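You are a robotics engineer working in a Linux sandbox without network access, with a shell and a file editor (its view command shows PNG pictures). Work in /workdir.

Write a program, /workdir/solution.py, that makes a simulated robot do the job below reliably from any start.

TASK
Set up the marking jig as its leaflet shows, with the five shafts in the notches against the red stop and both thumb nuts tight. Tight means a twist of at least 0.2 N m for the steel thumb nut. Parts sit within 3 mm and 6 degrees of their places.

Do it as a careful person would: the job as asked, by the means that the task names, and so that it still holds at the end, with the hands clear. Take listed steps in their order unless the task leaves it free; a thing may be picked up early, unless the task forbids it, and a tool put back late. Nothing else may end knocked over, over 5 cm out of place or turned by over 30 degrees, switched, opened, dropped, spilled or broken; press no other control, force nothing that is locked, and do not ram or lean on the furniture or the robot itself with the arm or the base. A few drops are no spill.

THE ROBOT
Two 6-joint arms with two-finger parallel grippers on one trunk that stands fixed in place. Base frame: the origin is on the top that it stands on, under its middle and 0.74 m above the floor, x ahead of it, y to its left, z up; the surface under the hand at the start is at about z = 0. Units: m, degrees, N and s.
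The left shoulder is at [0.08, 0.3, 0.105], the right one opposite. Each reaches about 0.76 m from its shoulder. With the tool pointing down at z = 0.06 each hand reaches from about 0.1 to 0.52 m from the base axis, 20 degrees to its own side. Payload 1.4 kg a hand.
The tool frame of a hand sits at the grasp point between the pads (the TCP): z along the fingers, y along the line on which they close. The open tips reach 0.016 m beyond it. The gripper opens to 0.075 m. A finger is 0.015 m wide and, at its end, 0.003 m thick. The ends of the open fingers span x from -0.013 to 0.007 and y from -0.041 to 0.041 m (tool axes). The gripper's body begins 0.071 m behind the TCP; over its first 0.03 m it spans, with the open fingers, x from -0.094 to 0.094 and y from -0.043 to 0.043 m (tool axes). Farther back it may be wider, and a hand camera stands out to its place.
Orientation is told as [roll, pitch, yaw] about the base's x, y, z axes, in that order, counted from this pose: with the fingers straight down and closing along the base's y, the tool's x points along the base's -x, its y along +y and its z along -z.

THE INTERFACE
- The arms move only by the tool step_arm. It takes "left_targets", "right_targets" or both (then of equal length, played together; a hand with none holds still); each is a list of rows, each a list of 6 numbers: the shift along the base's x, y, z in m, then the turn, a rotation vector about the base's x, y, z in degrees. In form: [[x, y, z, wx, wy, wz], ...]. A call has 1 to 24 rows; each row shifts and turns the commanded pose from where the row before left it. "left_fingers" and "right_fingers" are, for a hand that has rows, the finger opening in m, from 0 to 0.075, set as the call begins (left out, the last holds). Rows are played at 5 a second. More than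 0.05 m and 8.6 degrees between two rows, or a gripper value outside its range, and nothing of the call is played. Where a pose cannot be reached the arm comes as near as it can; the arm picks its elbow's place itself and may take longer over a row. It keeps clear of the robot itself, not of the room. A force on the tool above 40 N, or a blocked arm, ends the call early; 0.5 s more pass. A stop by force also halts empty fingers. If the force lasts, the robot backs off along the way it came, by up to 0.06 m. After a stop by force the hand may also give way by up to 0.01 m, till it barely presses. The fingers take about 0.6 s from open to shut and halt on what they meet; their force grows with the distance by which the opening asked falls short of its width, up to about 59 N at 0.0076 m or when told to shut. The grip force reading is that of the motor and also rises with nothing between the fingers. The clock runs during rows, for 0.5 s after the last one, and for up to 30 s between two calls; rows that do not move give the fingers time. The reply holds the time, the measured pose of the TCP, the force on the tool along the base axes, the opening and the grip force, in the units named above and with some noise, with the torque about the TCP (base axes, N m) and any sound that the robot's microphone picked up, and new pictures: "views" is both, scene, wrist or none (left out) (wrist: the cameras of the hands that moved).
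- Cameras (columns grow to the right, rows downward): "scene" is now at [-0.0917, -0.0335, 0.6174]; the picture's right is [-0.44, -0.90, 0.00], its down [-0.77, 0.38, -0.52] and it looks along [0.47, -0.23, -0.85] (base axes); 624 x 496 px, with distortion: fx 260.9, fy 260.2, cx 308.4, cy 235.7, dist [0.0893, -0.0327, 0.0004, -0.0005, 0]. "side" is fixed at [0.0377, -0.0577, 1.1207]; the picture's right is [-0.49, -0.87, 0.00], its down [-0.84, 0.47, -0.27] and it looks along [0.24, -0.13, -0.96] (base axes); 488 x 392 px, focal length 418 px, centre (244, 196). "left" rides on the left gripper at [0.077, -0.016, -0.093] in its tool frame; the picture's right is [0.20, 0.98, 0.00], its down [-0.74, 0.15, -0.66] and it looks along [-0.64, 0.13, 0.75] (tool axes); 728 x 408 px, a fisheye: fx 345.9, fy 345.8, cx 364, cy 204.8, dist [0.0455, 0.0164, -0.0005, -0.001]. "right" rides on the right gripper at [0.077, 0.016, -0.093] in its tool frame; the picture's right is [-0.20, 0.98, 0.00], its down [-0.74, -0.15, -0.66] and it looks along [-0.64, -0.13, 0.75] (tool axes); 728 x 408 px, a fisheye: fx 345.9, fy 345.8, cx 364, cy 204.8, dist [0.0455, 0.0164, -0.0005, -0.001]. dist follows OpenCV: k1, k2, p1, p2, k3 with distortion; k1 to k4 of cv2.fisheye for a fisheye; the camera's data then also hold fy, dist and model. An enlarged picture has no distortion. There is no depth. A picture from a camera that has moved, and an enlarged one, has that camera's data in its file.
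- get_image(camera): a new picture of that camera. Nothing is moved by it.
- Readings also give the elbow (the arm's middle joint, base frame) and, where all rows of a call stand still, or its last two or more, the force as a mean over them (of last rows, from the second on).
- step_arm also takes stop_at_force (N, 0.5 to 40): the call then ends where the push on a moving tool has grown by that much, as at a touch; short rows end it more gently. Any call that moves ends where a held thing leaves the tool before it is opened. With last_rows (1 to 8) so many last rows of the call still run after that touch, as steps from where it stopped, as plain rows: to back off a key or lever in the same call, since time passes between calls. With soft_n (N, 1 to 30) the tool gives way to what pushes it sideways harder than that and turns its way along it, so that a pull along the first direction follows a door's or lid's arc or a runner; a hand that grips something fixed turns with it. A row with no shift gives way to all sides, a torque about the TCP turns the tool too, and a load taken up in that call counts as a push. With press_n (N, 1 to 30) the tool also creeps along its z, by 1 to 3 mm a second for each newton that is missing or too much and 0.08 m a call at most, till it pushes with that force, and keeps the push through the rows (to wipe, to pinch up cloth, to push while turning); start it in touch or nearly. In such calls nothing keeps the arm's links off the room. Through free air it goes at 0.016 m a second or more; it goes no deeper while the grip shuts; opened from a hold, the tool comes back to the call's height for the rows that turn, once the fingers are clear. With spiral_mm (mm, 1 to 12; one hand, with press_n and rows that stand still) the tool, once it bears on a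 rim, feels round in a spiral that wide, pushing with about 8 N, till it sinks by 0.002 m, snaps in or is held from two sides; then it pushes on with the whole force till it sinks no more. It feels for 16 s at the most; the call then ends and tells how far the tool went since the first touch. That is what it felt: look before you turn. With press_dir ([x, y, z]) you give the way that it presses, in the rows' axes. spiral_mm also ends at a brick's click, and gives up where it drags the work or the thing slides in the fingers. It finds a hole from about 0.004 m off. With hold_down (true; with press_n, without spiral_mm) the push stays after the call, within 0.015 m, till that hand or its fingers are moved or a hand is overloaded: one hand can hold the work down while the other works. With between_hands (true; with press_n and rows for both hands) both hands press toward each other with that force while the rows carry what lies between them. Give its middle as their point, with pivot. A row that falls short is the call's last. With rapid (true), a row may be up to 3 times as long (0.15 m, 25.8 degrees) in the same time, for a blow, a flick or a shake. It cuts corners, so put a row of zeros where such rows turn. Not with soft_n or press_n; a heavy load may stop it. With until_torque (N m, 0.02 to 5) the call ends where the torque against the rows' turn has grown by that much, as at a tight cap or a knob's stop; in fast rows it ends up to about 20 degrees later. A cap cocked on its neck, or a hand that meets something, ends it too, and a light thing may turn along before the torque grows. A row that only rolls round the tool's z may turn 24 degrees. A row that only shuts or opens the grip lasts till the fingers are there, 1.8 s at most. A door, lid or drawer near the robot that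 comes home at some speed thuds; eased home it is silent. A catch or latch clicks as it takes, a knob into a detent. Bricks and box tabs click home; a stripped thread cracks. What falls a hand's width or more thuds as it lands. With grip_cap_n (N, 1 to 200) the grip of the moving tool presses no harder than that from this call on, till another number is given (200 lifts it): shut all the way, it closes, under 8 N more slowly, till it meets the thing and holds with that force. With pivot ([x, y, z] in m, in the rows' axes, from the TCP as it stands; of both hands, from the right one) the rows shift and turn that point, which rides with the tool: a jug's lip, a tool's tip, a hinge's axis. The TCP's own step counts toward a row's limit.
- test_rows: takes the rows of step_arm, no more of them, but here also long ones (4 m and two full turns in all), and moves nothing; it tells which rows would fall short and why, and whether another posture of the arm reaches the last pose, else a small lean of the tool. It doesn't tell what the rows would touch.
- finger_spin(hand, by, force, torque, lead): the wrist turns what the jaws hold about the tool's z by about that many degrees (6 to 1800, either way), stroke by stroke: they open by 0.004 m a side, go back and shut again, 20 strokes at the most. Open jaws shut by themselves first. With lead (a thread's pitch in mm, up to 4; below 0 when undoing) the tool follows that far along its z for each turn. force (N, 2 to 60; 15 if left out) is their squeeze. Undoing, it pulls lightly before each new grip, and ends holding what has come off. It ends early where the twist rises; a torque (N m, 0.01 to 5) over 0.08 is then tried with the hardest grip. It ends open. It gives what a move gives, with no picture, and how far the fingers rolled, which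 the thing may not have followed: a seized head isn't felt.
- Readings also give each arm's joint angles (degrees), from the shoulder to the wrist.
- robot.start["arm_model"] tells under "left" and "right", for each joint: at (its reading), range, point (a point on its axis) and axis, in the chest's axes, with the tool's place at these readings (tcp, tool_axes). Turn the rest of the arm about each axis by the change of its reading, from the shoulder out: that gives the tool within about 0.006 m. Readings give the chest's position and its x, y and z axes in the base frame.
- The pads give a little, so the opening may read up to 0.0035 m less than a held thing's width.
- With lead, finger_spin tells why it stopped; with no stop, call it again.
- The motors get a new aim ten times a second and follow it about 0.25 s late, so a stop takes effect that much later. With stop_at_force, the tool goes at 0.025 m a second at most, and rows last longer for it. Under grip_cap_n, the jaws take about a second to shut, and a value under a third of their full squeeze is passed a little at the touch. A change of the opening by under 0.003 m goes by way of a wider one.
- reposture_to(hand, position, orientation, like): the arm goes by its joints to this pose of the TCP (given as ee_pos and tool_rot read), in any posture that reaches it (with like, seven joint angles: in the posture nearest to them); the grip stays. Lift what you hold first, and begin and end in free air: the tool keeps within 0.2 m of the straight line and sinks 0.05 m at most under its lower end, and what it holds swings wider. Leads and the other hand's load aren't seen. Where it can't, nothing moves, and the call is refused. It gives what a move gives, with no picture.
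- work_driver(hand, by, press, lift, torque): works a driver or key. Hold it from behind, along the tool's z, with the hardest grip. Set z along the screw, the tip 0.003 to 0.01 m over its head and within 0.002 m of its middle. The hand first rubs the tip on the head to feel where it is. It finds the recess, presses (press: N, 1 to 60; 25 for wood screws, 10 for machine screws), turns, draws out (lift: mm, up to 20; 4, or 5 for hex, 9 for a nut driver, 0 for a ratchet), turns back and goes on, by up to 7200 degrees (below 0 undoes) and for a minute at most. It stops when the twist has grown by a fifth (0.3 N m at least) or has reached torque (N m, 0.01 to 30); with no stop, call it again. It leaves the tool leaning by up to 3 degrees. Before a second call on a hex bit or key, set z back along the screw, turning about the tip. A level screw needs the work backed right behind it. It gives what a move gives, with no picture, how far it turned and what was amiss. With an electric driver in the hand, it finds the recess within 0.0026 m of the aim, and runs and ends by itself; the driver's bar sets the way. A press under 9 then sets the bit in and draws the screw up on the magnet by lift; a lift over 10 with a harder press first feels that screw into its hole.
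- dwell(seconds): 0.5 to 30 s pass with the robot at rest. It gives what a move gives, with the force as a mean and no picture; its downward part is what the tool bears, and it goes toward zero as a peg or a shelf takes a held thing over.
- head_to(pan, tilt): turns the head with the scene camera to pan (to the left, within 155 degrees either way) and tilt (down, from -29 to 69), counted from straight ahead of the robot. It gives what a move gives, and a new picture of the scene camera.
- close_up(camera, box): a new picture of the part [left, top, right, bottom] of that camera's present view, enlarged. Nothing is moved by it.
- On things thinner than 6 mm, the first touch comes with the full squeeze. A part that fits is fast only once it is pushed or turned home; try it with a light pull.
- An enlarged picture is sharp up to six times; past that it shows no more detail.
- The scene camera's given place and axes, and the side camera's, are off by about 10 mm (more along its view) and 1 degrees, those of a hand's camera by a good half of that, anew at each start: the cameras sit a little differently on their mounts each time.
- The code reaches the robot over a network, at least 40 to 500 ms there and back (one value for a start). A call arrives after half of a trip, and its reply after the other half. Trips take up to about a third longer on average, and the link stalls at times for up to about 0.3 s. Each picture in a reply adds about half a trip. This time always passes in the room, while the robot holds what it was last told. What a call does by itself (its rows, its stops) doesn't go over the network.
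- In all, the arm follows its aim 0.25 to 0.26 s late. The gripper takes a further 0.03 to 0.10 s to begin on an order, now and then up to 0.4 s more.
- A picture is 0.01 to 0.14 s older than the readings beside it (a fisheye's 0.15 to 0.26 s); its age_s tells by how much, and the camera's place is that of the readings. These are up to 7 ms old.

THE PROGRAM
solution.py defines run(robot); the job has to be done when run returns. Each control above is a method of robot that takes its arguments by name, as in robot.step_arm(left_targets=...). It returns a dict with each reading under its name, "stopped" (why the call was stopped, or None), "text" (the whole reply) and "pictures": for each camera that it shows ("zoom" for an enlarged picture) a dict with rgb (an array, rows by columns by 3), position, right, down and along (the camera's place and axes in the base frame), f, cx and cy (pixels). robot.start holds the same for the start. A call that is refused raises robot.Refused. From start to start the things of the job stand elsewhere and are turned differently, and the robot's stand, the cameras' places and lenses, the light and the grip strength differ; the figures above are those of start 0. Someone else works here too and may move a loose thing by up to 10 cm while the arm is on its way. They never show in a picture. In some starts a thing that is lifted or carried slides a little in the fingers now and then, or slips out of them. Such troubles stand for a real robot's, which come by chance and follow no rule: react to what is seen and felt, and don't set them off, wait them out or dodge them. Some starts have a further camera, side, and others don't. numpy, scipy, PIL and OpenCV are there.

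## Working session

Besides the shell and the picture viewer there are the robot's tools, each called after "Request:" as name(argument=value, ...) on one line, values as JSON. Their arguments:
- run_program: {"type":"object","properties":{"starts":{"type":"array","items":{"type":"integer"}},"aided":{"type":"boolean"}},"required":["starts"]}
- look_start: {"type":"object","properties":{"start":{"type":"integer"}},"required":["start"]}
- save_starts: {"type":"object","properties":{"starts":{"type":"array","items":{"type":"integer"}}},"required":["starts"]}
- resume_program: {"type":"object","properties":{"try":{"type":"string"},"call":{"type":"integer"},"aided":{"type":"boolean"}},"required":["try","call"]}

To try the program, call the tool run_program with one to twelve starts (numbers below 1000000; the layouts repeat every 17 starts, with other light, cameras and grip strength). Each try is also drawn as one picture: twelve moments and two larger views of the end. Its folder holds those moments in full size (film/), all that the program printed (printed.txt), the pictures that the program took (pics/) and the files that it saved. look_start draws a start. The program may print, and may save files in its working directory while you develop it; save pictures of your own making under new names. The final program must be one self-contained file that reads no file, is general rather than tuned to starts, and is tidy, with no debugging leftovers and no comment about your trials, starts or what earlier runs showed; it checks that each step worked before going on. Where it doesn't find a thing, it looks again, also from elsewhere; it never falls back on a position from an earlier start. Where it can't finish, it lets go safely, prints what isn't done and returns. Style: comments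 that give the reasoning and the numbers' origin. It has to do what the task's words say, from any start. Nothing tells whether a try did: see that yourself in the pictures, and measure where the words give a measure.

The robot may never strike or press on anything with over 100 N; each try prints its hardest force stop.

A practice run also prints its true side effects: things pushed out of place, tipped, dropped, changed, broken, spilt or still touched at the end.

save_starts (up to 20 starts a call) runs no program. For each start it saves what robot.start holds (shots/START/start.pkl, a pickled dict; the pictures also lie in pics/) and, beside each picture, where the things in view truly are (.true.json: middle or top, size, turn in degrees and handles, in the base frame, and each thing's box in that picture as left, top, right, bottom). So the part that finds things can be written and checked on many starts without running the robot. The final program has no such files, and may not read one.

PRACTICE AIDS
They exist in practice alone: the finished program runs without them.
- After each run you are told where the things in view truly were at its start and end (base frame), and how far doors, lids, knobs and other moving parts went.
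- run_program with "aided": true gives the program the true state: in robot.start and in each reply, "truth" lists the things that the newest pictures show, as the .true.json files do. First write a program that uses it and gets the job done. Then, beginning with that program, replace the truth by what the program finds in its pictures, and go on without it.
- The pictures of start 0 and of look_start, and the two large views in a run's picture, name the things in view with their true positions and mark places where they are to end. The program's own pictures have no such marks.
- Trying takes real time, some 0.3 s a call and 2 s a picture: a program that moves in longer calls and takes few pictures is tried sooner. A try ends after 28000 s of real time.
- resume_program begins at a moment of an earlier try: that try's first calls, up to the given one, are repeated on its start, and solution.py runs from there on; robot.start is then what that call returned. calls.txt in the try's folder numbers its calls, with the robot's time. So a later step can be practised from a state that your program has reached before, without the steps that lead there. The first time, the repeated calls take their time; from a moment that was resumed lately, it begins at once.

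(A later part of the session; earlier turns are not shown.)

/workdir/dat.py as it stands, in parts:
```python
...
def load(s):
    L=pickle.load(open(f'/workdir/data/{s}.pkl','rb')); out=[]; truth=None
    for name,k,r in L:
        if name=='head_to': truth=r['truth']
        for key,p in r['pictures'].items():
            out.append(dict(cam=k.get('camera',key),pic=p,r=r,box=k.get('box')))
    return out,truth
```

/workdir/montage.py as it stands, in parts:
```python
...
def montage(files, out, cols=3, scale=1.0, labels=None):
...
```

```bash
cd /workdir; ls; cat kin.py; cat dev.py; cat dat.py; cat lib.py; cat montage.py
```

```text
__pycache__
all_src.py
dat.py
data
dev.py
f1.pkl
f2.pkl
kin.py
lib.py
montage.py
ortho1.py
parshapes.py
pics
runs
shots
solution.py
src
start0
t1.py
t2.py
t3.py
t4.py
v
import numpy as np
from scipy.spatial.transform import Rotation as Rot
DOWN=np.diag([-1.,1,-1])
def rv(v): return Rot.from_rotvec(v).as_matrix()
def tool_R(rpy): return Rot.from_euler('xyz',rpy,degrees=True).as_matrix()@DOWN
def T(R,p):
    M=np.eye(4); M[:3,:3]=R; M[:3,3]=p; return M
J=[0,1,3,4,5,6]
class Kin:
    def __init__(s,m,chest=(0,0,0.105)):
        s.at=np.radians(m['at'])[J]; s.rng=np.radians(m['range'])[J]
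        s.pt=np.array(m['point'])[J]+chest; s.ax=np.array(m['axis'])[J]; s.ax/=np.linalg.norm(s.ax,axis=1)[:,None]
        A=np.array(m['tool_axes']).T; u,_,v=np.linalg.svd(A)
        s.T0=T(u@v,np.array(m['tcp'])+chest)
    def fk(s,q,full=False):
        M=np.eye(4); P=[];A=[]
        for i in range(6):
            P.append(M[:3,:3]@s.pt[i]+M[:3,3]); A.append(M[:3,:3]@s.ax[i])
            R=rv(s.ax[i]*(q[i]-s.at[i])); M=M@T(R,s.pt[i]-R@s.pt[i])
        M=M@s.T0
        return (M,np.array(P),np.array(A)) if full else M
    def ik(s,G,q=None):
        q=s.at.copy() if q is None else q.copy()
        for it in range(100):
            M,P,A=s.fk(q,True)
            e=np.r_[G[:3,3]-M[:3,3],0.2*Rot.from_matrix(G[:3,:3]@M[:3,:3].T).as_rotvec()]
            if np.linalg.norm(e)<1e-5: break
            Jm=np.vstack([np.cross(A,M[:3,3]-P).T,0.2*A.T])
            dq=Jm.T@np.linalg.solve(Jm@Jm.T+1e-5*np.eye(6),e)
            dq*=min(1,0.3/np.abs(dq).max()); q=np.clip(q+dq,s.rng[:,0],s.rng[:,1])
        return q,np.linalg.norm(e)
import numpy as np, cv2, pickle, time
from kin import *
class D:
    def __init__(s,robot):
        s.r=robot; s.last=robot.start; s.log=[]; s.kin={h:Kin(robot.start['arm_model'][h]) for h in ('left','right')}
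    def call(s,name,**k):
        r=getattr(s.r,name)(**k)
        if 'left_ee_pos' in r: s.last=r
        s.log.append((name,k,{**s.last,'pictures':r.get('pictures',{}),'text':r.get('text'),'truth':r.get('truth')}))
        return r
    def pose(s,h): return T(tool_R(s.last[h+'_tool_rot']),s.last[h+'_ee_pos'])
    def rows(s,d,w,v=0.03,wv=6,still=2):
        n=int(max(1,np.ceil(np.linalg.norm(d)/v),np.ceil(np.linalg.norm(w)/wv)))
        return [list(map(float,np.r_[d,w]/n))]*n+[[0.]*6]*still
    def rel(s,h,d,w=(0,0,0),v=0.03,wv=6,still=2,**k):
        rows=s.rows(np.array(d,float),np.array(w,float),v,wv,still)
        while rows:
            r=s.call('step_arm',**{h+'_targets':rows[:24]},**k); rows=rows[24:]
            if r['stopped']: print('STOP',r['stopped']); break
        return r
    def go(s,h,p,rpy,**k):
        M=s.pose(h); R=tool_R(rpy) if np.ndim(rpy)==1 else rpy
        return s.rel(h,np.array(p)-M[:3,3],np.degrees(Rot.from_matrix(R@M[:3,:3].T).as_rotvec()),**k)
    def show(s,h,tag=''):
        l=s.last; print(tag,l['clock'],l[h+'_ee_pos'],l[h+'_tool_rot'],'F',l[h+'_ft_force'],l[h+'_ft_torque'],'w',l[h+'_grip_width'],l[h+'_finger_force'],l[h+'_joint angles'])
    def dump(s): pickle.dump(s.log,open('log.pkl','wb'))
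def qof(d,h): return np.radians(d.last[h+'_joint angles'])[J]
def jrows(k,q0,q1,v=0.045,wv=8):
    n=2
    while True:
        Ms=[k.fk(q0+(q1-q0)*t) for t in np.linspace(0,1,n+1)]
        rows=[np.r_[b[:3,3]-a[:3,3],np.degrees(Rot.from_matrix(b[:3,:3]@a[:3,:3].T).as_rotvec())] for a,b in zip(Ms,Ms[1:])]
        if max(max(np.linalg.norm(r[:3])/v,np.linalg.norm(r[3:])/wv) for r in rows)<=1: return [list(map(float,r)) for r in rows]
        n+=1
def jmove(d,goals,**kw):
    rows={h:jrows(d.kin[h],qof(d,h),np.radians(q)) for h,q in goals.items()}
    n=max(map(len,rows.values()))+1
    rows={h:r+[[0.]*6]*(n-len(r)) for h,r in rows.items()}
    for i in range(0,n,24):
        r=d.call('step_arm',**{h+'_targets':x[i:i+24] for h,x in rows.items()},**kw)
        if r['stopped']: print('STOP',r['stopped']); break
    return r
import pickle,numpy as np,cv2
def load(s):
    L=pickle.load(open(f'/workdir/data/{s}.pkl','rb')); out=[]; truth=None
    for name,k,r in L:
        if name=='head_to': truth=r['truth']
        for key,p in r['pictures'].items():
            out.append(dict(cam=k.get('camera',key),pic=p,r=r,box=k.get('box')))
    return out,truth
import glob
def source(upto='z'):
    return ''.join(open(f).read() for f in sorted(glob.glob('/workdir/src/*.py')) if f.split('/')[-1][0]<=upto)
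SHAPES={}
exec(compile(source(),'/workdir/all_src.py','exec')); open('/workdir/all_src.py','w').write(source())
def cam_pose(p):
    R=np.array([p['right'],p['down'],p['along']]).T; u,_,v=np.linalg.svd(R); return pose(p['position'],u@v)
def draw(view,bodies,others=(),scale=1,im=None):
    im=view.rgb[:,:,::-1].copy(); im=(255*(im/255.)**0.75).astype('u1')
    im=cv2.resize(im,None,fx=scale,fy=scale,interpolation=cv2.INTER_CUBIC)
    for b in bodies:
        _,px,n=view.samples(b,[*bodies,*others])
        if not len(px): continue
        o,w=view.match(px,n,2)
        for p,oo,ww in zip(px,o,w):
            q=(p+0.5)*scale-0.5
            cv2.circle(im,(int(round(q[0]*8)),int(round(q[1]*8))),6,(0,255,0) if abs(oo)<1.2 and ww>.4 else (0,0,255),-1,cv2.LINE_AA,3)
    return im
KIND={'jig plate':'plate','locating dowel':'dowel','brass sleeve':'sleeve','notched rail':'rail','red stop':'stop','clamp bar':'bar','steel shaft':'shaft','steel thumb nut':'nut','peg board':'board'}
def truth_body(t):
    k=KIND[t['name']]; c=np.array(t['centre'],float); R=turn(Z*t['yaw']*DEG)
    if k in('plate','board'): c[2]=0
    else: c[2]=np.mean(t['foot_top_z']) if not t['tilt'] else c[2]
    if k=='shaft': R=R@turn(X*-90*DEG)
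    if k=='nut' and t['tilt']==180: R=turn(X*np.pi)
    return Body(k,pose(c,R))
import sys, cv2, numpy as np
def montage(files, out, cols=3, scale=1.0, labels=None):
    ims=[cv2.imread(f) if isinstance(f,str) else f for f in files]
    h=max(i.shape[0] for i in ims); w=max(i.shape[1] for i in ims)
    rows=(len(ims)+cols-1)//cols
    M=np.zeros((rows*h,cols*w,3),np.uint8)
    for k,i in enumerate(ims):
        r,c=divmod(k,cols); i=i.copy()
        if labels: cv2.putText(i,str(labels[k]),(4,18),cv2.FONT_HERSHEY_SIMPLEX,0.6,(0,255,255),2)
        M[r*h:r*h+i.shape[0],c*w:c*w+i.shape[1]]=i
    if scale!=1: M=cv2.resize(M,None,fx=scale,fy=scale,interpolation=cv2.INTER_AREA if scale<1 else cv2.INTER_CUBIC)
    cv2.imwrite(out,M)
if __name__=='__main__':
    montage(sys.argv[4:],sys.argv[1],int(sys.argv[2]),float(sys.argv[3]),labels=[f.split('/')[-1][:-4] for f in sys.argv[4:]])
```

```bash
cd /workdir; cat src/a_geom.py src/b_shape.py src/d_fit.py; cat parshapes.py; cat solution.py
```

```text
import itertools

import cv2
import numpy as np
from scipy import ndimage
from scipy.spatial import ConvexHull
from scipy.spatial.transform import Rotation

MM = 0.001
DEG = np.pi / 180
X, Y, Z = np.eye(3)


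# ---------------------------------------------------------------------------
# Poses: 4 x 4 matrices. A twist is a shift and a rotation vector in base axes,
# the turn taken about the pose's own origin, just as in a row of step_arm.
# ---------------------------------------------------------------------------

def unit(v):
    return v / (np.linalg.norm(v, axis=-1, keepdims=True) + 1e-12)


def turn(vector):
    return cv2.Rodrigues(np.asarray(vector, float))[0]


def turn_vector(R):
    return Rotation.from_matrix(R).as_rotvec()


def turn_between(a, b):
    """The least rotation that takes the unit vector a to b."""
    axis = np.cross(a, b)
    if np.linalg.norm(axis) < 1e-9:
        axis = np.cross(a, X if abs(a[0]) < 0.9 else Y)
    return turn(unit(axis) * np.arccos(np.clip(a @ b, -1, 1)))


def pose(p=(0, 0, 0), R=np.eye(3)):
    T = np.eye(4)
    T[:3, :3], T[:3, 3] = R, p
    return T


def inverse(T):
    return pose(-T[:3, :3].T @ T[:3, 3], T[:3, :3].T)


def apply(T, points):
    return points @ T[:3, :3].T + T[:3, 3]


def twisted(T, twist):
    return pose(T[:3, 3] + twist[:3], turn(twist[3:]) @ T[:3, :3])


def shifted(T, shift):
    return pose(T[:3, 3] + shift, T[:3, :3])


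def twist_to(A, B):
    return np.r_[B[:3, 3] - A[:3, 3], turn_vector(B[:3, :3] @ A[:3, :3].T)]


def spread(shift, angle, axes=np.eye(3)):
    """Covariance of a twist from its deviations (mm, degrees) along the given axes."""
    sigma = np.r_[np.ones(3) * shift * MM, np.ones(3) * angle * DEG]
    A = np.kron(np.eye(2), axes)
    return A @ np.diag(sigma ** 2) @ A.T


# ---------------------------------------------------------------------------
# Shapes: convex solids (what hides and what is in the way) and the edges that
# a camera sees on them. Sizes are given in mm.
# ---------------------------------------------------------------------------

class Shape:
    FACES = 14    # every solid is padded to this many planes, so that they stack
    STEP = 1.5    # mm between two samples of an edge

    def __init__(self):
        self.planes = np.zeros((0, self.FACES, 4))
        self.corners = []                 # of each solid
        self.points = np.zeros((0, 3))    # edge samples ...
        self.tangents = np.zeros((0, 3))  # ... and the way the edge runs there
        self.barrels = []                 # upright cylinders: their outline depends on the view

    def solid(self, corners):
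        corners = np.array(corners, float) * MM
        planes = ConvexHull(corners).equations
        planes = planes[np.unique(planes.round(6), axis=0, return_index=True)[1]]
        planes = planes[np.arange(self.FACES) % len(planes)]
        self.planes = np.concatenate([self.planes, planes[None]])
        self.corners.append(corners)
        return self

    def edge(self, points, tangents):
        self.points = np.vstack([self.points, points * MM])
        self.tangents = np.vstack([self.tangents, tangents])
        return self

    def line(self, *path):
        for a, b in itertools.pairwise(np.array(path, float)):
            count = int(np.linalg.norm(b - a) / self.STEP + 0.37) or 1
            share = (np.arange(count)[:, None] + 0.5) / count
            self.edge(a + share * (b - a), np.tile(unit(b - a), (count, 1)))
        return self

    def ring(self, x, y, z, radius):
        angle = np.linspace(0, 2 * np.pi, 12 + 4 * int(radius * 0.77), endpoint=False)
        out = np.c_[np.cos(angle), np.sin(angle), 0 * angle]
        return self.edge([x, y, z] + radius * out, np.cross(Z, out))

    def block(self, xs, ys, zs):
        return self.solid(list(itertools.product(xs, ys, zs)))

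    def prism(self, outline, y0, y1):
        """The edges of an x-z outline drawn out from y0 to y1."""
        for y in (y0, y1):
            self.line(*[(x, y, z) for x, z in outline + outline[:1]])
        for x, z in outline:
            self.line((x, y0, z), (x, y1, z))
        return self

    def box(self, length, width, z0, z1):
        x, y = length / 2, width / 2
        self.prism([(-x, z0), (x, z0), (x, z1), (-x, z1)], -y, y)
        return self.block((-x, x), (-y, y), (z0, z1))

    def rod(self, x, y, z0, z1, radius, bevels=(0, 0)):
        """An upright cylinder; a bevel of None leaves that end without an edge."""
        low, high = (bevel or 0 for bevel in bevels)
        self.barrels.append(np.array([x, y, z0 + low, z1 - high, radius]) * MM)
        for z, bevel, inward in ((z0, bevels[0], 1), (z1, bevels[1], -1)):
            if bevel is not None:
                self.ring(x, y, z + inward * bevel, radius)
        angle = np.arange(12) * np.pi / 6
        return self.solid([(x + radius * np.cos(a), y + radius * np.sin(a), z)
                           for a in angle for z in (z0, z1)])

    def comb(self, length, y0, y1, z0, z1, notch):
        """A bar with five V notches, each as deep as it is half wide."""
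        feet = [-length / 2, *NOTCHES, length / 2]
        outline = [(feet[-1], z0), (feet[0], z0), (feet[0], z1)]
        for x in NOTCHES:
            outline += [(x - notch, z1), (x, z1 - notch), (x + notch, z1)]
        self.prism(outline + [(feet[-1], z1)], y0, y1)
        for a, b in itertools.pairwise(feet):
            tooth = [(x, z) for x, z in outline[1:] + [(feet[-1], z1)] if a <= x <= b]
            self.solid([(x, y, z) for x, z in tooth + [(a, z0), (b, z0)] for y in (y0, y1)])
        return self

    def outline(self, eye):
        """All edge samples for a camera at eye (in the shape's frame)."""
        points, tangents = [self.points], [self.tangents]
        for x, y, z0, z1, radius in self.barrels:
            toward = np.array([eye[0] - x, eye[1] - y, 0])
            cosine = min(radius / (np.linalg.norm(toward) + 1e-9), 1)
            count = int((z1 - z0) / MM / self.STEP + 0.37) or 1
            heights = z0 + (np.arange(count)[:, None] + 0.5) / count * (z1 - z0)
            for side in (-1, 1):
                out = cosine * unit(toward) + side * np.sqrt(1 - cosine ** 2) * np.cross(Z, unit(toward))
                points.append([x, y, 0] + radius * out + heights * Z)
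                tangents.append(np.tile(Z, (count, 1)))
        return np.vstack(points), np.vstack(tangents)

    def distance(self, points):
        """How far points (in the shape's frame) are from it; below 0 inside."""
        return (self.planes[:, :, :3] @ points.T + self.planes[:, :, 3:]).max(1).min(0)

    def hides(self, eye, points, skin=0.25 * MM):
        """Whether the sight lines from eye to points pass through it, deeper than skin."""
        normals = self.planes[:, :, :3]
        start = (normals @ eye + self.planes[:, :, 3] + skin)[:, :, None]
        slope = normals @ (points - eye).T + 1e-12
        crossing = -start / slope
        enters = np.where(slope < 0, crossing, 0).max(1)
        leaves = np.where(slope > 0, crossing, 1).min(1)
        return (enters < leaves).any(0)


NOTCHES = (-64, -32, 0, 32, 64)


# ---------------------------------------------------------------------------
# Seeing: the edges of a shape are laid over a picture and drawn to its edges.
# ---------------------------------------------------------------------------

class Body:
    """Something with a pose T in the base frame, and the covariance of that pose."""

    def __init__(self, kind, T, doubt=None):
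        self.kind, self.T, self.doubt = kind, T, doubt
        self.shape = SHAPES.get(kind)

    @property
    def at(self):
        return self.T[:3, 3]


class View:
    """An enlarged picture. Its camera sits at mount on the carrier: a hand or the head."""
    TURNS = 12    # edge directions that the coarse search tells apart

    def __init__(self, picture, carrier, mount):
        self.rgb, self.carrier, self.mount = picture["rgb"], carrier, mount
        self.f, self.centre = picture["f"], np.array([picture["cx"], picture["cy"]]) - 0.5
        self.size = np.array(self.rgb.shape[1::-1])
        smooth = cv2.GaussianBlur(self.rgb.astype(np.float32), (0, 0), 0.8)
        # Steel mirrors the bench, so it often differs in hue alone: hue counts double.
        grey = smooth.mean(2, keepdims=True)
        smooth = (2 * smooth - grey) * np.float32(110 / np.percentile(grey, 60))
        self.slopes = [cv2.Scharr(smooth, -1, *way, scale=1 / 32) for way in ((1, 0), (0, 1))]
        self.maps = {}

    @property
    def T(self):
        return self.carrier.T @ self.mount

    def project(self, points):
        """Pixels and depths of base-frame points."""
        local = apply(inverse(self.T), points)
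        depth = np.maximum(local[..., 2:], 1e-4)
        return local[..., :2] / depth * self.f + self.centre, depth[..., 0]

    def holds(self, pixels, rim=3):
        return ((pixels >= rim) & (pixels <= self.size - 1 - rim)).all(-1)

    def contrast(self, pixels, normals):
        """The colour step across (and not along) edges with these normals."""
        where = pixels.astype(np.float32)
        du, dv = (cv2.remap(slope, where, None, cv2.INTER_LINEAR) for slope in self.slopes)
        nu, nv = normals[..., :1], normals[..., 1:]
        return (np.linalg.norm(du * nu + dv * nv, axis=-1)
                - np.linalg.norm(du * nv - dv * nu, axis=-1))

    def edge_maps(self, reach):
        """For each direction, how strong an edge lies within about reach pixels (0 to 1)."""
        if 0 not in self.maps:
            du, dv = self.slopes
            uu, uv, vv = (du * du).sum(2), (du * dv).sum(2), (dv * dv).sum(2)
            self.maps[0] = []
            for angle in np.arange(self.TURNS) * np.pi / self.TURNS:
                c, s = float(np.cos(angle)), float(np.sin(angle))
                across = np.maximum(c * c * uu + 2 * c * s * uv + s * s * vv, 0)
                step = np.sqrt(across) - 1.5 * np.sqrt(np.maximum(uu + vv - across, 0))
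                ahead, behind = (cv2.warpAffine(step, np.array([[1, 0, d * c], [0, 1, d * s]]),
                                                step.shape[::-1]) for d in (1, -1))
                crest = np.where((step >= ahead) & (step >= behind), step, 0)
                self.maps[0].append(edge_weight(crest))
        if reach not in self.maps:
            disc = cv2.getStructuringElement(cv2.MORPH_ELLIPSE, (2 * reach - 1,) * 2)
            self.maps[reach] = np.array([cv2.GaussianBlur(cv2.dilate(edges, disc), (0, 0), 0.5 * reach)
                                         for edges in self.maps[0]])
        return self.maps[reach]

    def samples(self, body, others=(), T=None, spacing=4):
        """The body's edge samples that nothing hides: points, pixels, normals in the picture."""
        T = body.T if T is None else T
        eye = self.T[:3, 3]
        points, tangents = body.shape.outline(apply(inverse(T), eye))
        points, tangents = apply(T, points), tangents @ T[:3, :3].T
        pixels, depth = self.project(points)
        way = self.project(points + 1e-4 * tangents)[0] - pixels
        normals = unit(way)[:, ::-1] * [1, -1]
        # Keep one sample to each cell and direction, so that far edges count no more than near ones.
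        cell = np.c_[pixels // spacing, self.direction(normals) // 3] @ [1, 1e4, 1e8]
        keep = np.flatnonzero(self.holds(pixels) & (depth > 0.02))
        for shape, where in [(body.shape, T)] + [(b.shape, b.T) for b in others if b is not body]:
            if len(keep):
                into = inverse(where)
                keep = keep[~shape.hides(apply(into, eye), apply(into, points[keep]))]
        keep = keep[np.sort(np.unique(cell[keep], return_index=True)[1])]
        return points[keep], pixels[keep], normals[keep]

    def direction(self, normals):
        angle = np.arctan2(normals[..., 1], normals[..., 0])
        return np.rint(angle / np.pi * self.TURNS).astype(int) % self.TURNS

    def match(self, pixels, normals, reach):
        """For each sample the offset along its normal to the likeliest edge, and that edge's weight."""
        span = int(np.ceil(reach)) + 1
        offsets = np.arange(-span, span + 0.1, 0.5)
        step = self.contrast(pixels[:, None] + offsets[:, None] * normals[:, None], normals[:, None])
        before, here, after = step[:, :-2], step[:, 1:-1], step[:, 2:]
        crest = np.where((here >= before) & (here > after), np.maximum(here, 0), 0)
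        best = np.arange(len(pixels)), (np.sqrt(crest) * np.exp(-(offsets[1:-1] / reach) ** 2)).argmax(1)
        bend = np.minimum(before[best] - 2 * here[best] + after[best], -1e-6)
        fine = np.clip(0.25 * (before[best] - after[best]) / bend, -0.25, 0.25)
        return offsets[1:-1][best[1]] + fine, edge_weight(crest[best])

    def support(self, body, others=()):
        """The share of the body's visible edges that the picture bears out, and their number."""
        _, pixels, normals = self.samples(body, others)
        if not len(pixels):
            return 0.0, 0
        offset, weight = self.match(pixels, normals, 2)
        return float(np.mean(weight * np.exp(-(offset / 1.6) ** 4))), len(pixels)


def edge_weight(step):
    """Grain makes steps of about 1 grey level a pixel, the faintest true edges about 4."""
    step = np.maximum(step, 0)
    return step * step / (step * step + 9)


def fit(views, bodies, free, others=(), reaches=(8, 5, 3, 2, 2)):
    """Moves the free bodies (carriers too) so that the edges of bodies meet those in the views.

    Each is held to where it was by its doubt. Returns the covariance that each is left with.
    """
    slots = {id(b): slice(6 * i, 6 * i + 6) for i, b in enumerate(free)}
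    priors = [(b.T, np.linalg.inv(b.doubt)) for b in free]
    for reach in reaches:
        pairs = []
        for view, body in itertools.product(views, bodies):
            points, pixels, normals = view.samples(body, [*bodies, *others])
            if len(points):
                offset, weight = view.match(pixels, normals, reach)
                pairs.append((view, body, apply(inverse(body.T), points),
                              pixels + offset[:, None] * normals, normals, weight))
        for scale in (0.6 * reach, 0.4 * reach, 0.3 * reach):
            H, pull = np.zeros((6 * len(free),) * 2), np.zeros(6 * len(free))
            for b, (T, stiffness) in zip(free, priors):
                H[slots[id(b)], slots[id(b)]] = stiffness
                pull[slots[id(b)]] = stiffness @ twist_to(b.T, T)
            for view, body, local, found, normals, weight in pairs:
                points = apply(body.T, local)
                pixels, depth = view.project(points)
                miss = ((found - pixels) * normals).sum(1)
                slope = np.c_[view.f * normals, -((pixels - view.centre) * normals).sum(1)]
                slope = slope / depth[:, None] @ view.T[:3, :3].T
                J = np.zeros((len(points), len(pull)))
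                for b, sign in ((body, 1), (view.carrier, -1)):
                    if id(b) in slots:
                        J[:, slots[id(b)]] = sign * np.c_[slope, np.cross(points - b.at, slope)]
                # A sample is good to 0.3 pixels, but some 25 on one edge share its error.
                weight = weight / (1 + (miss / scale) ** 2) ** 2 / 1.5 ** 2
                H += J.T @ (weight[:, None] * J)
                pull += J.T @ (weight * miss)
            change = np.linalg.solve(H, pull)
            for b in free:
                b.T = twisted(b.T, change[slots[id(b)]])
    left = np.linalg.inv(H)
    return [left[slots[id(b)], slots[id(b)]] for b in free]


def best_of(view, body, others, poses, shifts, reach):
    """Tries the body at each pose, moved by each shift. Returns (score, pose), the best first."""
    maps, found = view.edge_maps(reach), []
    for T in poses:
        points, pixels, normals = view.samples(body, others, T, spacing=max(4, 2 * reach))
        if len(points) < 8:
            continue
        moved = np.rint(view.project(points + shifts[:, None])[0]).astype(int)
        u, v = np.clip(moved, 0, view.size - 1).transpose(2, 0, 1)
        score = (maps[view.direction(normals), v, u] * view.holds(moved)).mean(1)
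        found.append((float(score.max()), shifted(T, shifts[score.argmax()])))
    return sorted(found, key=lambda entry: -entry[0])


def grid(radius, step, axes=(X, Y)):
    """Shifts up to radius along two axes, the smallest first."""
    line = np.arange(-int(radius / step), int(radius / step) + 1) * step
    shifts = np.array([a * axes[0] + b * axes[1] for a in line for b in line if np.hypot(a, b) <= radius])
    return shifts[np.argsort(np.linalg.norm(shifts, axis=1), kind="stable")]
# parametric shapes, for measuring
D0=dict(
 plate=dict(h=14,hx=45,hy=53.5,hr=6,hi=4.25,px=81,py1=20,py2=-29.5,pr=3,ph=26,pb=1.5,sx=104,sy=-5.5,sr=4,sb=1.0,st=52),
 rail=dict(hx=81,hr=3.7,notch=7.5,L=180,W=16),
 stop=dict(hx=45,hr=5,W=15,H=28),
 bar=dict(hx=104,hr=5,W=20,H=12),
 sleeve=dict(hr=4.5,H=31,b=0.5),
 nut=dict(hr=4,hub=7,hh=8,H=19),
 dowel=dict(b=0.8,r=4),
 shaft=dict(b=0.5,r=6),
 board=dict(H=14,hx=58,hy=28,hr=5,pr=3.25,ph=22,px=58),
 rack=dict(L=168,y0=30,y1=38,H=17,notch=6,base=3,W=76))
def make(Shape,kind,d):
    class A: pass
    a=A(); a.__dict__.update(d); s=Shape()
    if kind=='plate':
        s.box(244,134,0,a.h)
        for k in (-1,1):
            s.ring(k*a.hx,a.hy,a.h,a.hr).ring(k*a.hx,a.hy,a.h,a.hi)
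            for y in (a.py1,a.py2): s.rod(k*a.px,y,a.h,a.ph,a.pr,(None,a.pb))
            s.rod(k*a.sx,a.sy,a.h,66,a.sr,(None,a.sb)).ring(k*a.sx,a.sy,a.st,a.sr)
    if kind=='rail':
        s.comb(a.L,-a.W/2,a.W/2,-11,11,a.notch)
        for k in (-1,1): s.ring(k*a.hx,0,11,a.hr)
    if kind in('stop','bar'):
        s.box(160 if kind=='stop' else 232,a.W,-a.H/2,a.H/2)
        for k in (-1,1): s.ring(k*a.hx,0,a.H/2,a.hr)
    if kind=='sleeve': s.rod(0,0,-a.H/2,a.H/2,9,(a.b,a.b)).ring(0,0,a.H/2,a.hr).ring(0,0,-a.H/2,a.hr)
    if kind=='nut': s.rod(0,0,a.hh-a.H/2,a.H/2,13).rod(0,0,-a.H/2,a.hh-a.H/2,a.hub).ring(0,0,a.H/2,a.hr).ring(0,0,-a.H/2,a.hr)
    if kind=='dowel': s.rod(0,0,-17,17,a.r,(a.b,a.b))
    if kind=='shaft': s.rod(0,0,-50,50,a.r,(a.b,a.b))
    if kind=='board':
        s.box(168,104,0,a.H)
        for y in (-a.hy,a.hy):
            s.ring(-a.hx,y,a.H,a.hr)
            for x in (0,a.px): s.rod(x,y,a.H,a.ph,a.pr,(None,0))
    if kind=='rack':
        s.comb(a.L,a.y0,a.y1,a.base,a.H,a.notch).comb(a.L,-a.y1,-a.y0,a.base,a.H,a.notch).box(a.L,a.W,0,a.base)
    return s
import sys; sys.path.insert(0,'/workdir')
from dev import *
BASE={'left':np.array([0.06,0.3]),'right':np.array([0.06,-0.3])}
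PARK=[0,-54,102,22,90,0]; MID=[0,-20,110,60,90,0]
def Rz(a): return rv([0,0,a])
def run(robot):
    d=D(robot); t=time.time(); rng=np.random.default_rng(1)
    jmove(d,{h:MID for h in BASE}); jmove(d,{h:PARK for h in BASE})
    r=d.call('head_to',pan=0,tilt=60); p=r['pictures']['scene']; truth=r['truth']
    R=np.array([p['right'],p['down'],p['along']]).T
    for y in (-0.56,-0.28,0,0.28):
        for x in (0.13,0.42):
            P=np.array([[x+a,y+b+0.05,0] for a in(-.165,.165) for b in (-.17,.17)])
            uv=cv2.projectPoints((P-p['position'])@R,np.zeros(3),np.zeros(3),np.array([[p['f'],0,p['cx']],[0,p['fy'],p['cy']],[0,0,1.]]),np.array(p['dist']))[0][:,0]
            lo=np.maximum(uv.min(0),0); hi=np.minimum(uv.max(0),[624,496])
            r=d.call('close_up',camera='scene',box=[int(v) for v in (*lo,*hi)])
    pl=[t for t in truth if t['name']=='jig plate'][0]
    for h in BASE:
        jmove(d,{h:MID})
        def view(c,z,tilt,yaw,box,side=0):
            v=np.array(c[:2])-BASE[h]; az=np.arctan2(v[1],v[0])
            for tl in range(tilt,36,5):
                G=T(Rz(az)@rv([0,-np.radians(tl),0])@rv([np.radians(side),0,0])@Rz(np.radians(yaw))@DOWN,[c[0],c[1],z]); q,e=d.kin[h].ik(G,np.radians([np.degrees(az)*(1 if h=='right' else -1),20,80,70,90,0]))
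                if e<1e-3 and q[3]<1.48:
                    jmove(d,{h:np.degrees(q)}); d.call('close_up',camera=h,box=box); return True
        n=0
        for i in range(14):
            c=np.array(pl['centre'][:2])+rng.uniform(-0.05,0.05,2)
            if c[0]>0.42: c[0]=0.42
            if view(c,rng.uniform(0.105,0.13),int(rng.choice([0,0,0,10,20])),rng.uniform(-95,95),[114,0,614,408],rng.uniform(-10,10)): n+=1
            if n==8: break
        for t in truth:
            c=np.array(t['centre'][:2]); other='left' if h=='right' else 'right'
            if np.linalg.norm(c-BASE[h])<=np.linalg.norm(c-BASE[other]) and t['name']!='jig plate' and np.hypot(*c)>0.16 and np.linalg.norm(c-BASE[h])>0.17:
                v=c-BASE[h]; v/=np.linalg.norm(v)
                view(c-0.04*v,0.1,10 if c[0]>0.42 else 0,0,[164,0,564,400])
        jmove(d,{h:MID})
        for w in (0.075,0.04,0.012):
            d.rel(h,[0,0,0],still=4,**{h+'_fingers':w}); d.call('close_up',camera=h,box=[114,0,614,408])
        jmove(d,{h:PARK})
    d.dump()
```

View /workdir/start0/pics/000_scene.png

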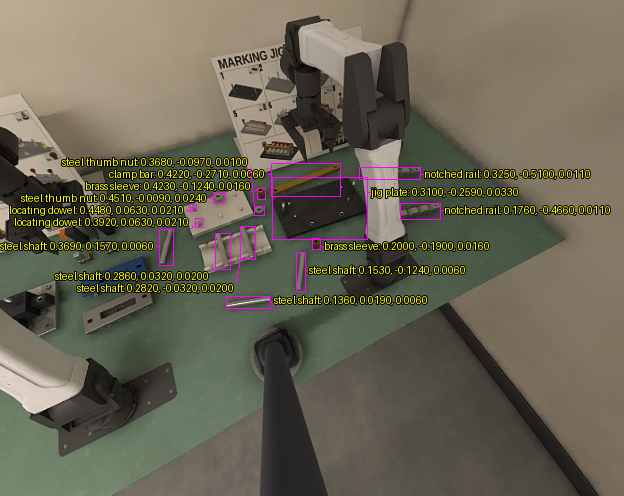

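```bash
cd /workdir; ls runs | head -40; ls v | head -80; python -c "
import dat
V,t=dat.load(0)
for x in t: print(x)
for v in V: print(v['cam'],v['box'],v['pic']['rgb'].shape,round(v['pic']['f']),v['pic'].keys())
" | cut -c1-260 | head -50
```

```text
002_start1
003_start0
004_start0
004_start18
004_start2
004_start3
005_start0
005_start1
005_start10
005_start11
005_start2
005_start3
005_start4
005_start5
005_start6
005_start7
005_start8
005_start9
006_start12
006_start13
006_start14
006_start15
006_start16
a.png
b.png
k_bar.png
k_board.png
k_dowel.png
k_nut.png
k_plate.png
k_rack.png
k_rail.png
k_shaft.png
k_sleeve.png
k_stop.png
{'name': 'jig plate', 'centre': [0.31, -0.259, 0.033], 'size': [0.244, 0.134, 0.066], 'yaw': 85.0, 'tilt': 0, 'foot_top_z': [0.0, 0.066]}
{'name': 'locating dowel', 'centre': [0.392, 0.063, 0.021], 'size': [0.008, 0.008, 0.034], 'yaw': -90.0, 'tilt': 0, 'foot_top_z': [0.004, 0.038]}
{'name': 'brass sleeve', 'centre': [0.2, -0.19, 0.016], 'size': [0.018, 0.018, 0.031], 'yaw': -47.0, 'tilt': 0, 'foot_top_z': [0.0, 0.031]}
{'name': 'notched rail', 'centre': [0.176, -0.466, 0.011], 'size': [0.18, 0.016, 0.022], 'yaw': -101.0, 'tilt': 0, 'foot_top_z': [0.0, 0.022]}
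{'name': 'locating dowel', 'centre': [0.448, 0.063, 0.021], 'size': [0.008, 0.008, 0.034], 'yaw': -90.0, 'tilt': 0, 'foot_top_z': [0.004, 0.038]}
{'name': 'brass sleeve', 'centre': [0.423, -0.124, 0.016], 'size': [0.018, 0.018, 0.031], 'yaw': 50.0, 'tilt': 0, 'foot_top_z': [0.0, 0.031]}
{'name': 'notched rail', 'centre': [0.325, -0.51, 0.011], 'size': [0.18, 0.016, 0.022], 'yaw': -111.0, 'tilt': 0, 'foot_top_z': [0.0, 0.022]}
{'name': 'red stop', 'centre': [0.402, -0.536, 0.014], 'size': [0.16, 0.015, 0.028], 'yaw': -83.0, 'tilt': 0, 'foot_top_z': [0.0, 0.028]}
{'name': 'clamp bar', 'centre': [0.422, -0.271, 0.006], 'size': [0.232, 0.02, 0.012], 'yaw': -88.0, 'tilt': 0, 'foot_top_z': [0.0, 0.012]}
{'name': 'steel shaft', 'centre': [0.369, 0.157, 0.006], 'size': [0.012, 0.1, 0.012], 'yaw': 67.0, 'tilt': 0, 'foot_top_z': [0.0, 0.012]}
{'name': 'steel shaft', 'centre': [0.286, 0.032, 0.02], 'size': [0.012, 0.1, 0.012], 'yaw': -94.0, 'tilt': 0, 'foot_top_z': [0.014, 0.026]}
{'name': 'steel shaft', 'centre': [0.136, 0.019, 0.006], 'size': [0.012, 0.1, 0.012], 'yaw': -18.0, 'tilt': 0, 'foot_top_z': [0.0, 0.012]}
{'name': 'steel shaft', 'centre': [0.282, -0.032, 0.02], 'size': [0.012, 0.1, 0.012], 'yaw': -94.0, 'tilt': 0, 'foot_top_z': [0.014, 0.026]}
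{'name': 'steel shaft', 'centre': [0.153, -0.124, 0.006], 'size': [0.012, 0.1, 0.012], 'yaw': 58.0, 'tilt': 0, 'foot_top_z': [0.0, 0.012]}
{'name': 'steel thumb nut', 'centre': [0.368, -0.097, 0.01], 'size': [0.026, 0.026, 0.019], 'yaw': 133.0, 'tilt': 0, 'foot_top_z': [0.0, 0.019]}
{'name': 'steel thumb nut', 'centre': [0.451, -0.009, 0.024], 'size': [0.026, 0.026, 0.019], 'yaw': 157.0, 'tilt': 0, 'foot_top_z': [0.014, 0.033]}
scene None (496, 624, 3) 261 dict_keys(['position', 'right', 'down', 'along', 'f', 'cx', 'cy', 'fy', 'dist', 'model', 'age_s', 'rgb'])
scene [432, 227, 624, 365] (497, 624, 3) 912 dict_keys(['position', 'right', 'down', 'along', 'f', 'cx', 'cy', 'age_s', 'rgb'])
scene [412, 150, 573, 240] (497, 624, 3) 1088 dict_keys(['position', 'right', 'down', 'along', 'f', 'cx', 'cy', 'age_s', 'rgb'])
scene [329, 227, 503, 364] (497, 624, 3) 961 dict_keys(['position', 'right', 'down', 'along', 'f', 'cx', 'cy', 'age_s', 'rgb'])
scene [326, 152, 460, 240] (497, 624, 3) 1248 dict_keys(['position', 'right', 'down', 'along', 'f', 'cx', 'cy', 'age_s', 'rgb'])
scene [202, 227, 365, 362] (497, 624, 3) 975 dict_keys(['position', 'right', 'down', 'along', 'f', 'cx', 'cy', 'age_s', 'rgb'])
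scene [225, 153, 352, 240] (497, 624, 3) 1290 dict_keys(['position', 'right', 'down', 'along', 'f', 'cx', 'cy', 'age_s', 'rgb'])
scene [60, 228, 250, 366] (497, 624, 3) 909 dict_keys(['position', 'right', 'down', 'along', 'f', 'cx', 'cy', 'age_s', 'rgb'])
scene [115, 151, 259, 241] (497, 624, 3) 1184 dict_keys(['position', 'right', 'down', 'along', 'f', 'cx', 'cy', 'age_s', 'rgb'])
left [114, 0, 614, 408] (728, 728, 3) 379 dict_keys(['position', 'right', 'down', 'along', 'f', 'cx', 'cy', 'age_s', 'rgb'])
left [114, 0, 614, 408] (728, 728, 3) 379 dict_keys(['position', 'right', 'down', 'along', 'f', 'cx', 'cy', 'age_s', 'rgb'])
left [114, 0, 614, 408] (728, 728, 3) 379 dict_keys(['position', 'right', 'down', 'along', 'f', 'cx', 'cy', 'age_s', 'rgb'])
left [114, 0, 614, 408] (728, 728, 3) 379 dict_keys(['position', 'right', 'down', 'along', 'f', 'cx', 'cy', 'age_s', 'rgb'])
left [114, 0, 614, 408] (728, 728, 3) 379 dict_keys(['position', 'right', 'down', 'along', 'f', 'cx', 'cy', 'age_s', 'rgb'])
left [114, 0, 614, 408] (728, 728, 3) 379 dict_keys(['position', 'right', 'down', 'along', 'f', 'cx', 'cy', 'age_s', 'rgb'])
left [114, 0, 614, 408] (728, 728, 3) 379 dict_keys(['position', 'right', 'down', 'along', 'f', 'cx', 'cy', 'age_s', 'rgb'])
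left [164, 0, 564, 400] (728, 728, 3) 507 dict_keys(['position', 'right', 'down', 'along', 'f', 'cx', 'cy', 'age_s', 'rgb'])
left [164, 0, 564, 400] (728, 728, 3) 507 dict_keys(['position', 'right', 'down', 'along', 'f', 'cx', 'cy', 'age_s', 'rgb'])
left [164, 0, 564, 400] (728, 728, 3) 507 dict_keys(['position', 'right', 'down', 'along', 'f', 'cx', 'cy', 'age_s', 'rgb'])
left [164, 0, 564, 400] (728, 728, 3) 507 dict_keys(['position', 'right', 'down', 'along', 'f', 'cx', 'cy', 'age_s', 'rgb'])
left [114, 0, 614, 408] (728, 728, 3) 379 dict_keys(['position', 'right', 'down', 'along', 'f', 'cx', 'cy', 'age_s', 'rgb'])
left [114, 0, 614, 408] (728, 728, 3) 379 dict_keys(['position', 'right', 'down', 'along', 'f', 'cx', 'cy', 'age_s', 'rgb'])
left [114, 0, 614, 408] (728, 728, 3) 379 dict_keys(['position', 'right', 'down', 'along', 'f', 'cx', 'cy', 'age_s', 'rgb'])
right [114, 0, 614, 408] (728, 728, 3) 379 dict_keys(['position', 'right', 'down', 'along', 'f', 'cx', 'cy', 'age_s', 'rgb'])
right [114, 0, 614, 408] (728, 728, 3) 379 dict_keys(['position', 'right', 'down', 'along', 'f', 'cx', 'cy', 'age_s', 'rgb'])
right [114, 0, 614, 408] (728, 728, 3) 379 dict_keys(['position', 'right', 'down', 'along', 'f', 'cx', 'cy', 'age_s', 'rgb'])
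right [114, 0, 614, 408] (728, 728, 3) 379 dict_keys(['position', 'right', 'down', 'along', 'f', 'cx', 'cy', 'age_s', 'rgb'])
right [114, 0, 614, 408] (728, 728, 3) 379 dict_keys(['position', 'right', 'down', 'along', 'f', 'cx', 'cy', 'age_s', 'rgb'])
right [114, 0, 614, 408] (728, 728, 3) 379 dict_keys(['position', 'right', 'down', 'along', 'f', 'cx', 'cy', 'age_s', 'rgb'])
right [114, 0, 614, 408] (728, 728, 3) 379 dict_keys(['position', 'right', 'down', 'along', 'f', 'cx', 'cy', 'age_s', 'rgb'])
right [114, 0, 614, 408] (728, 728, 3) 379 dict_keys(['position', 'right', 'down', 'along', 'f', 'cx', 'cy', 'age_s', 'rgb'])
right [164, 0, 564, 400] (728, 728, 3) 507 dict_keys(['position', 'right', 'down', 'along', 'f', 'cx', 'cy', 'age_s', 'rgb'])
right [164, 0, 564, 400] (728, 728, 3) 507 dict_keys(['position', 'right', 'down', 'along', 'f', 'cx', 'cy', 'age_s', 'rgb'])
right [164, 0, 564, 400] (728, 728, 3) 507 dict_keys(['position', 'right', 'down', 'along', 'f', 'cx', 'cy', 'age_s', 'rgb'])
```

```bash
cd /workdir; cat > show.py <<'E'
import sys,dat,cv2
from montage import montage
s=int(sys.argv[1]); idx=[int(i) for i in sys.argv[4:]]
V,t=dat.load(s)
montage([V[i]['pic']['rgb'][:,:,::-1].copy() for i in idx],'v/a.png',int(sys.argv[2]),float(sys.argv[3]),labels=idx)
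E
python show.py 0 4 0.8 8 6 4 2 7 5 3 1; cp v/a.png v/b.png; python show.py 0 3 0.8 23 24 25 31 32 33
```

```text
(no output)
```

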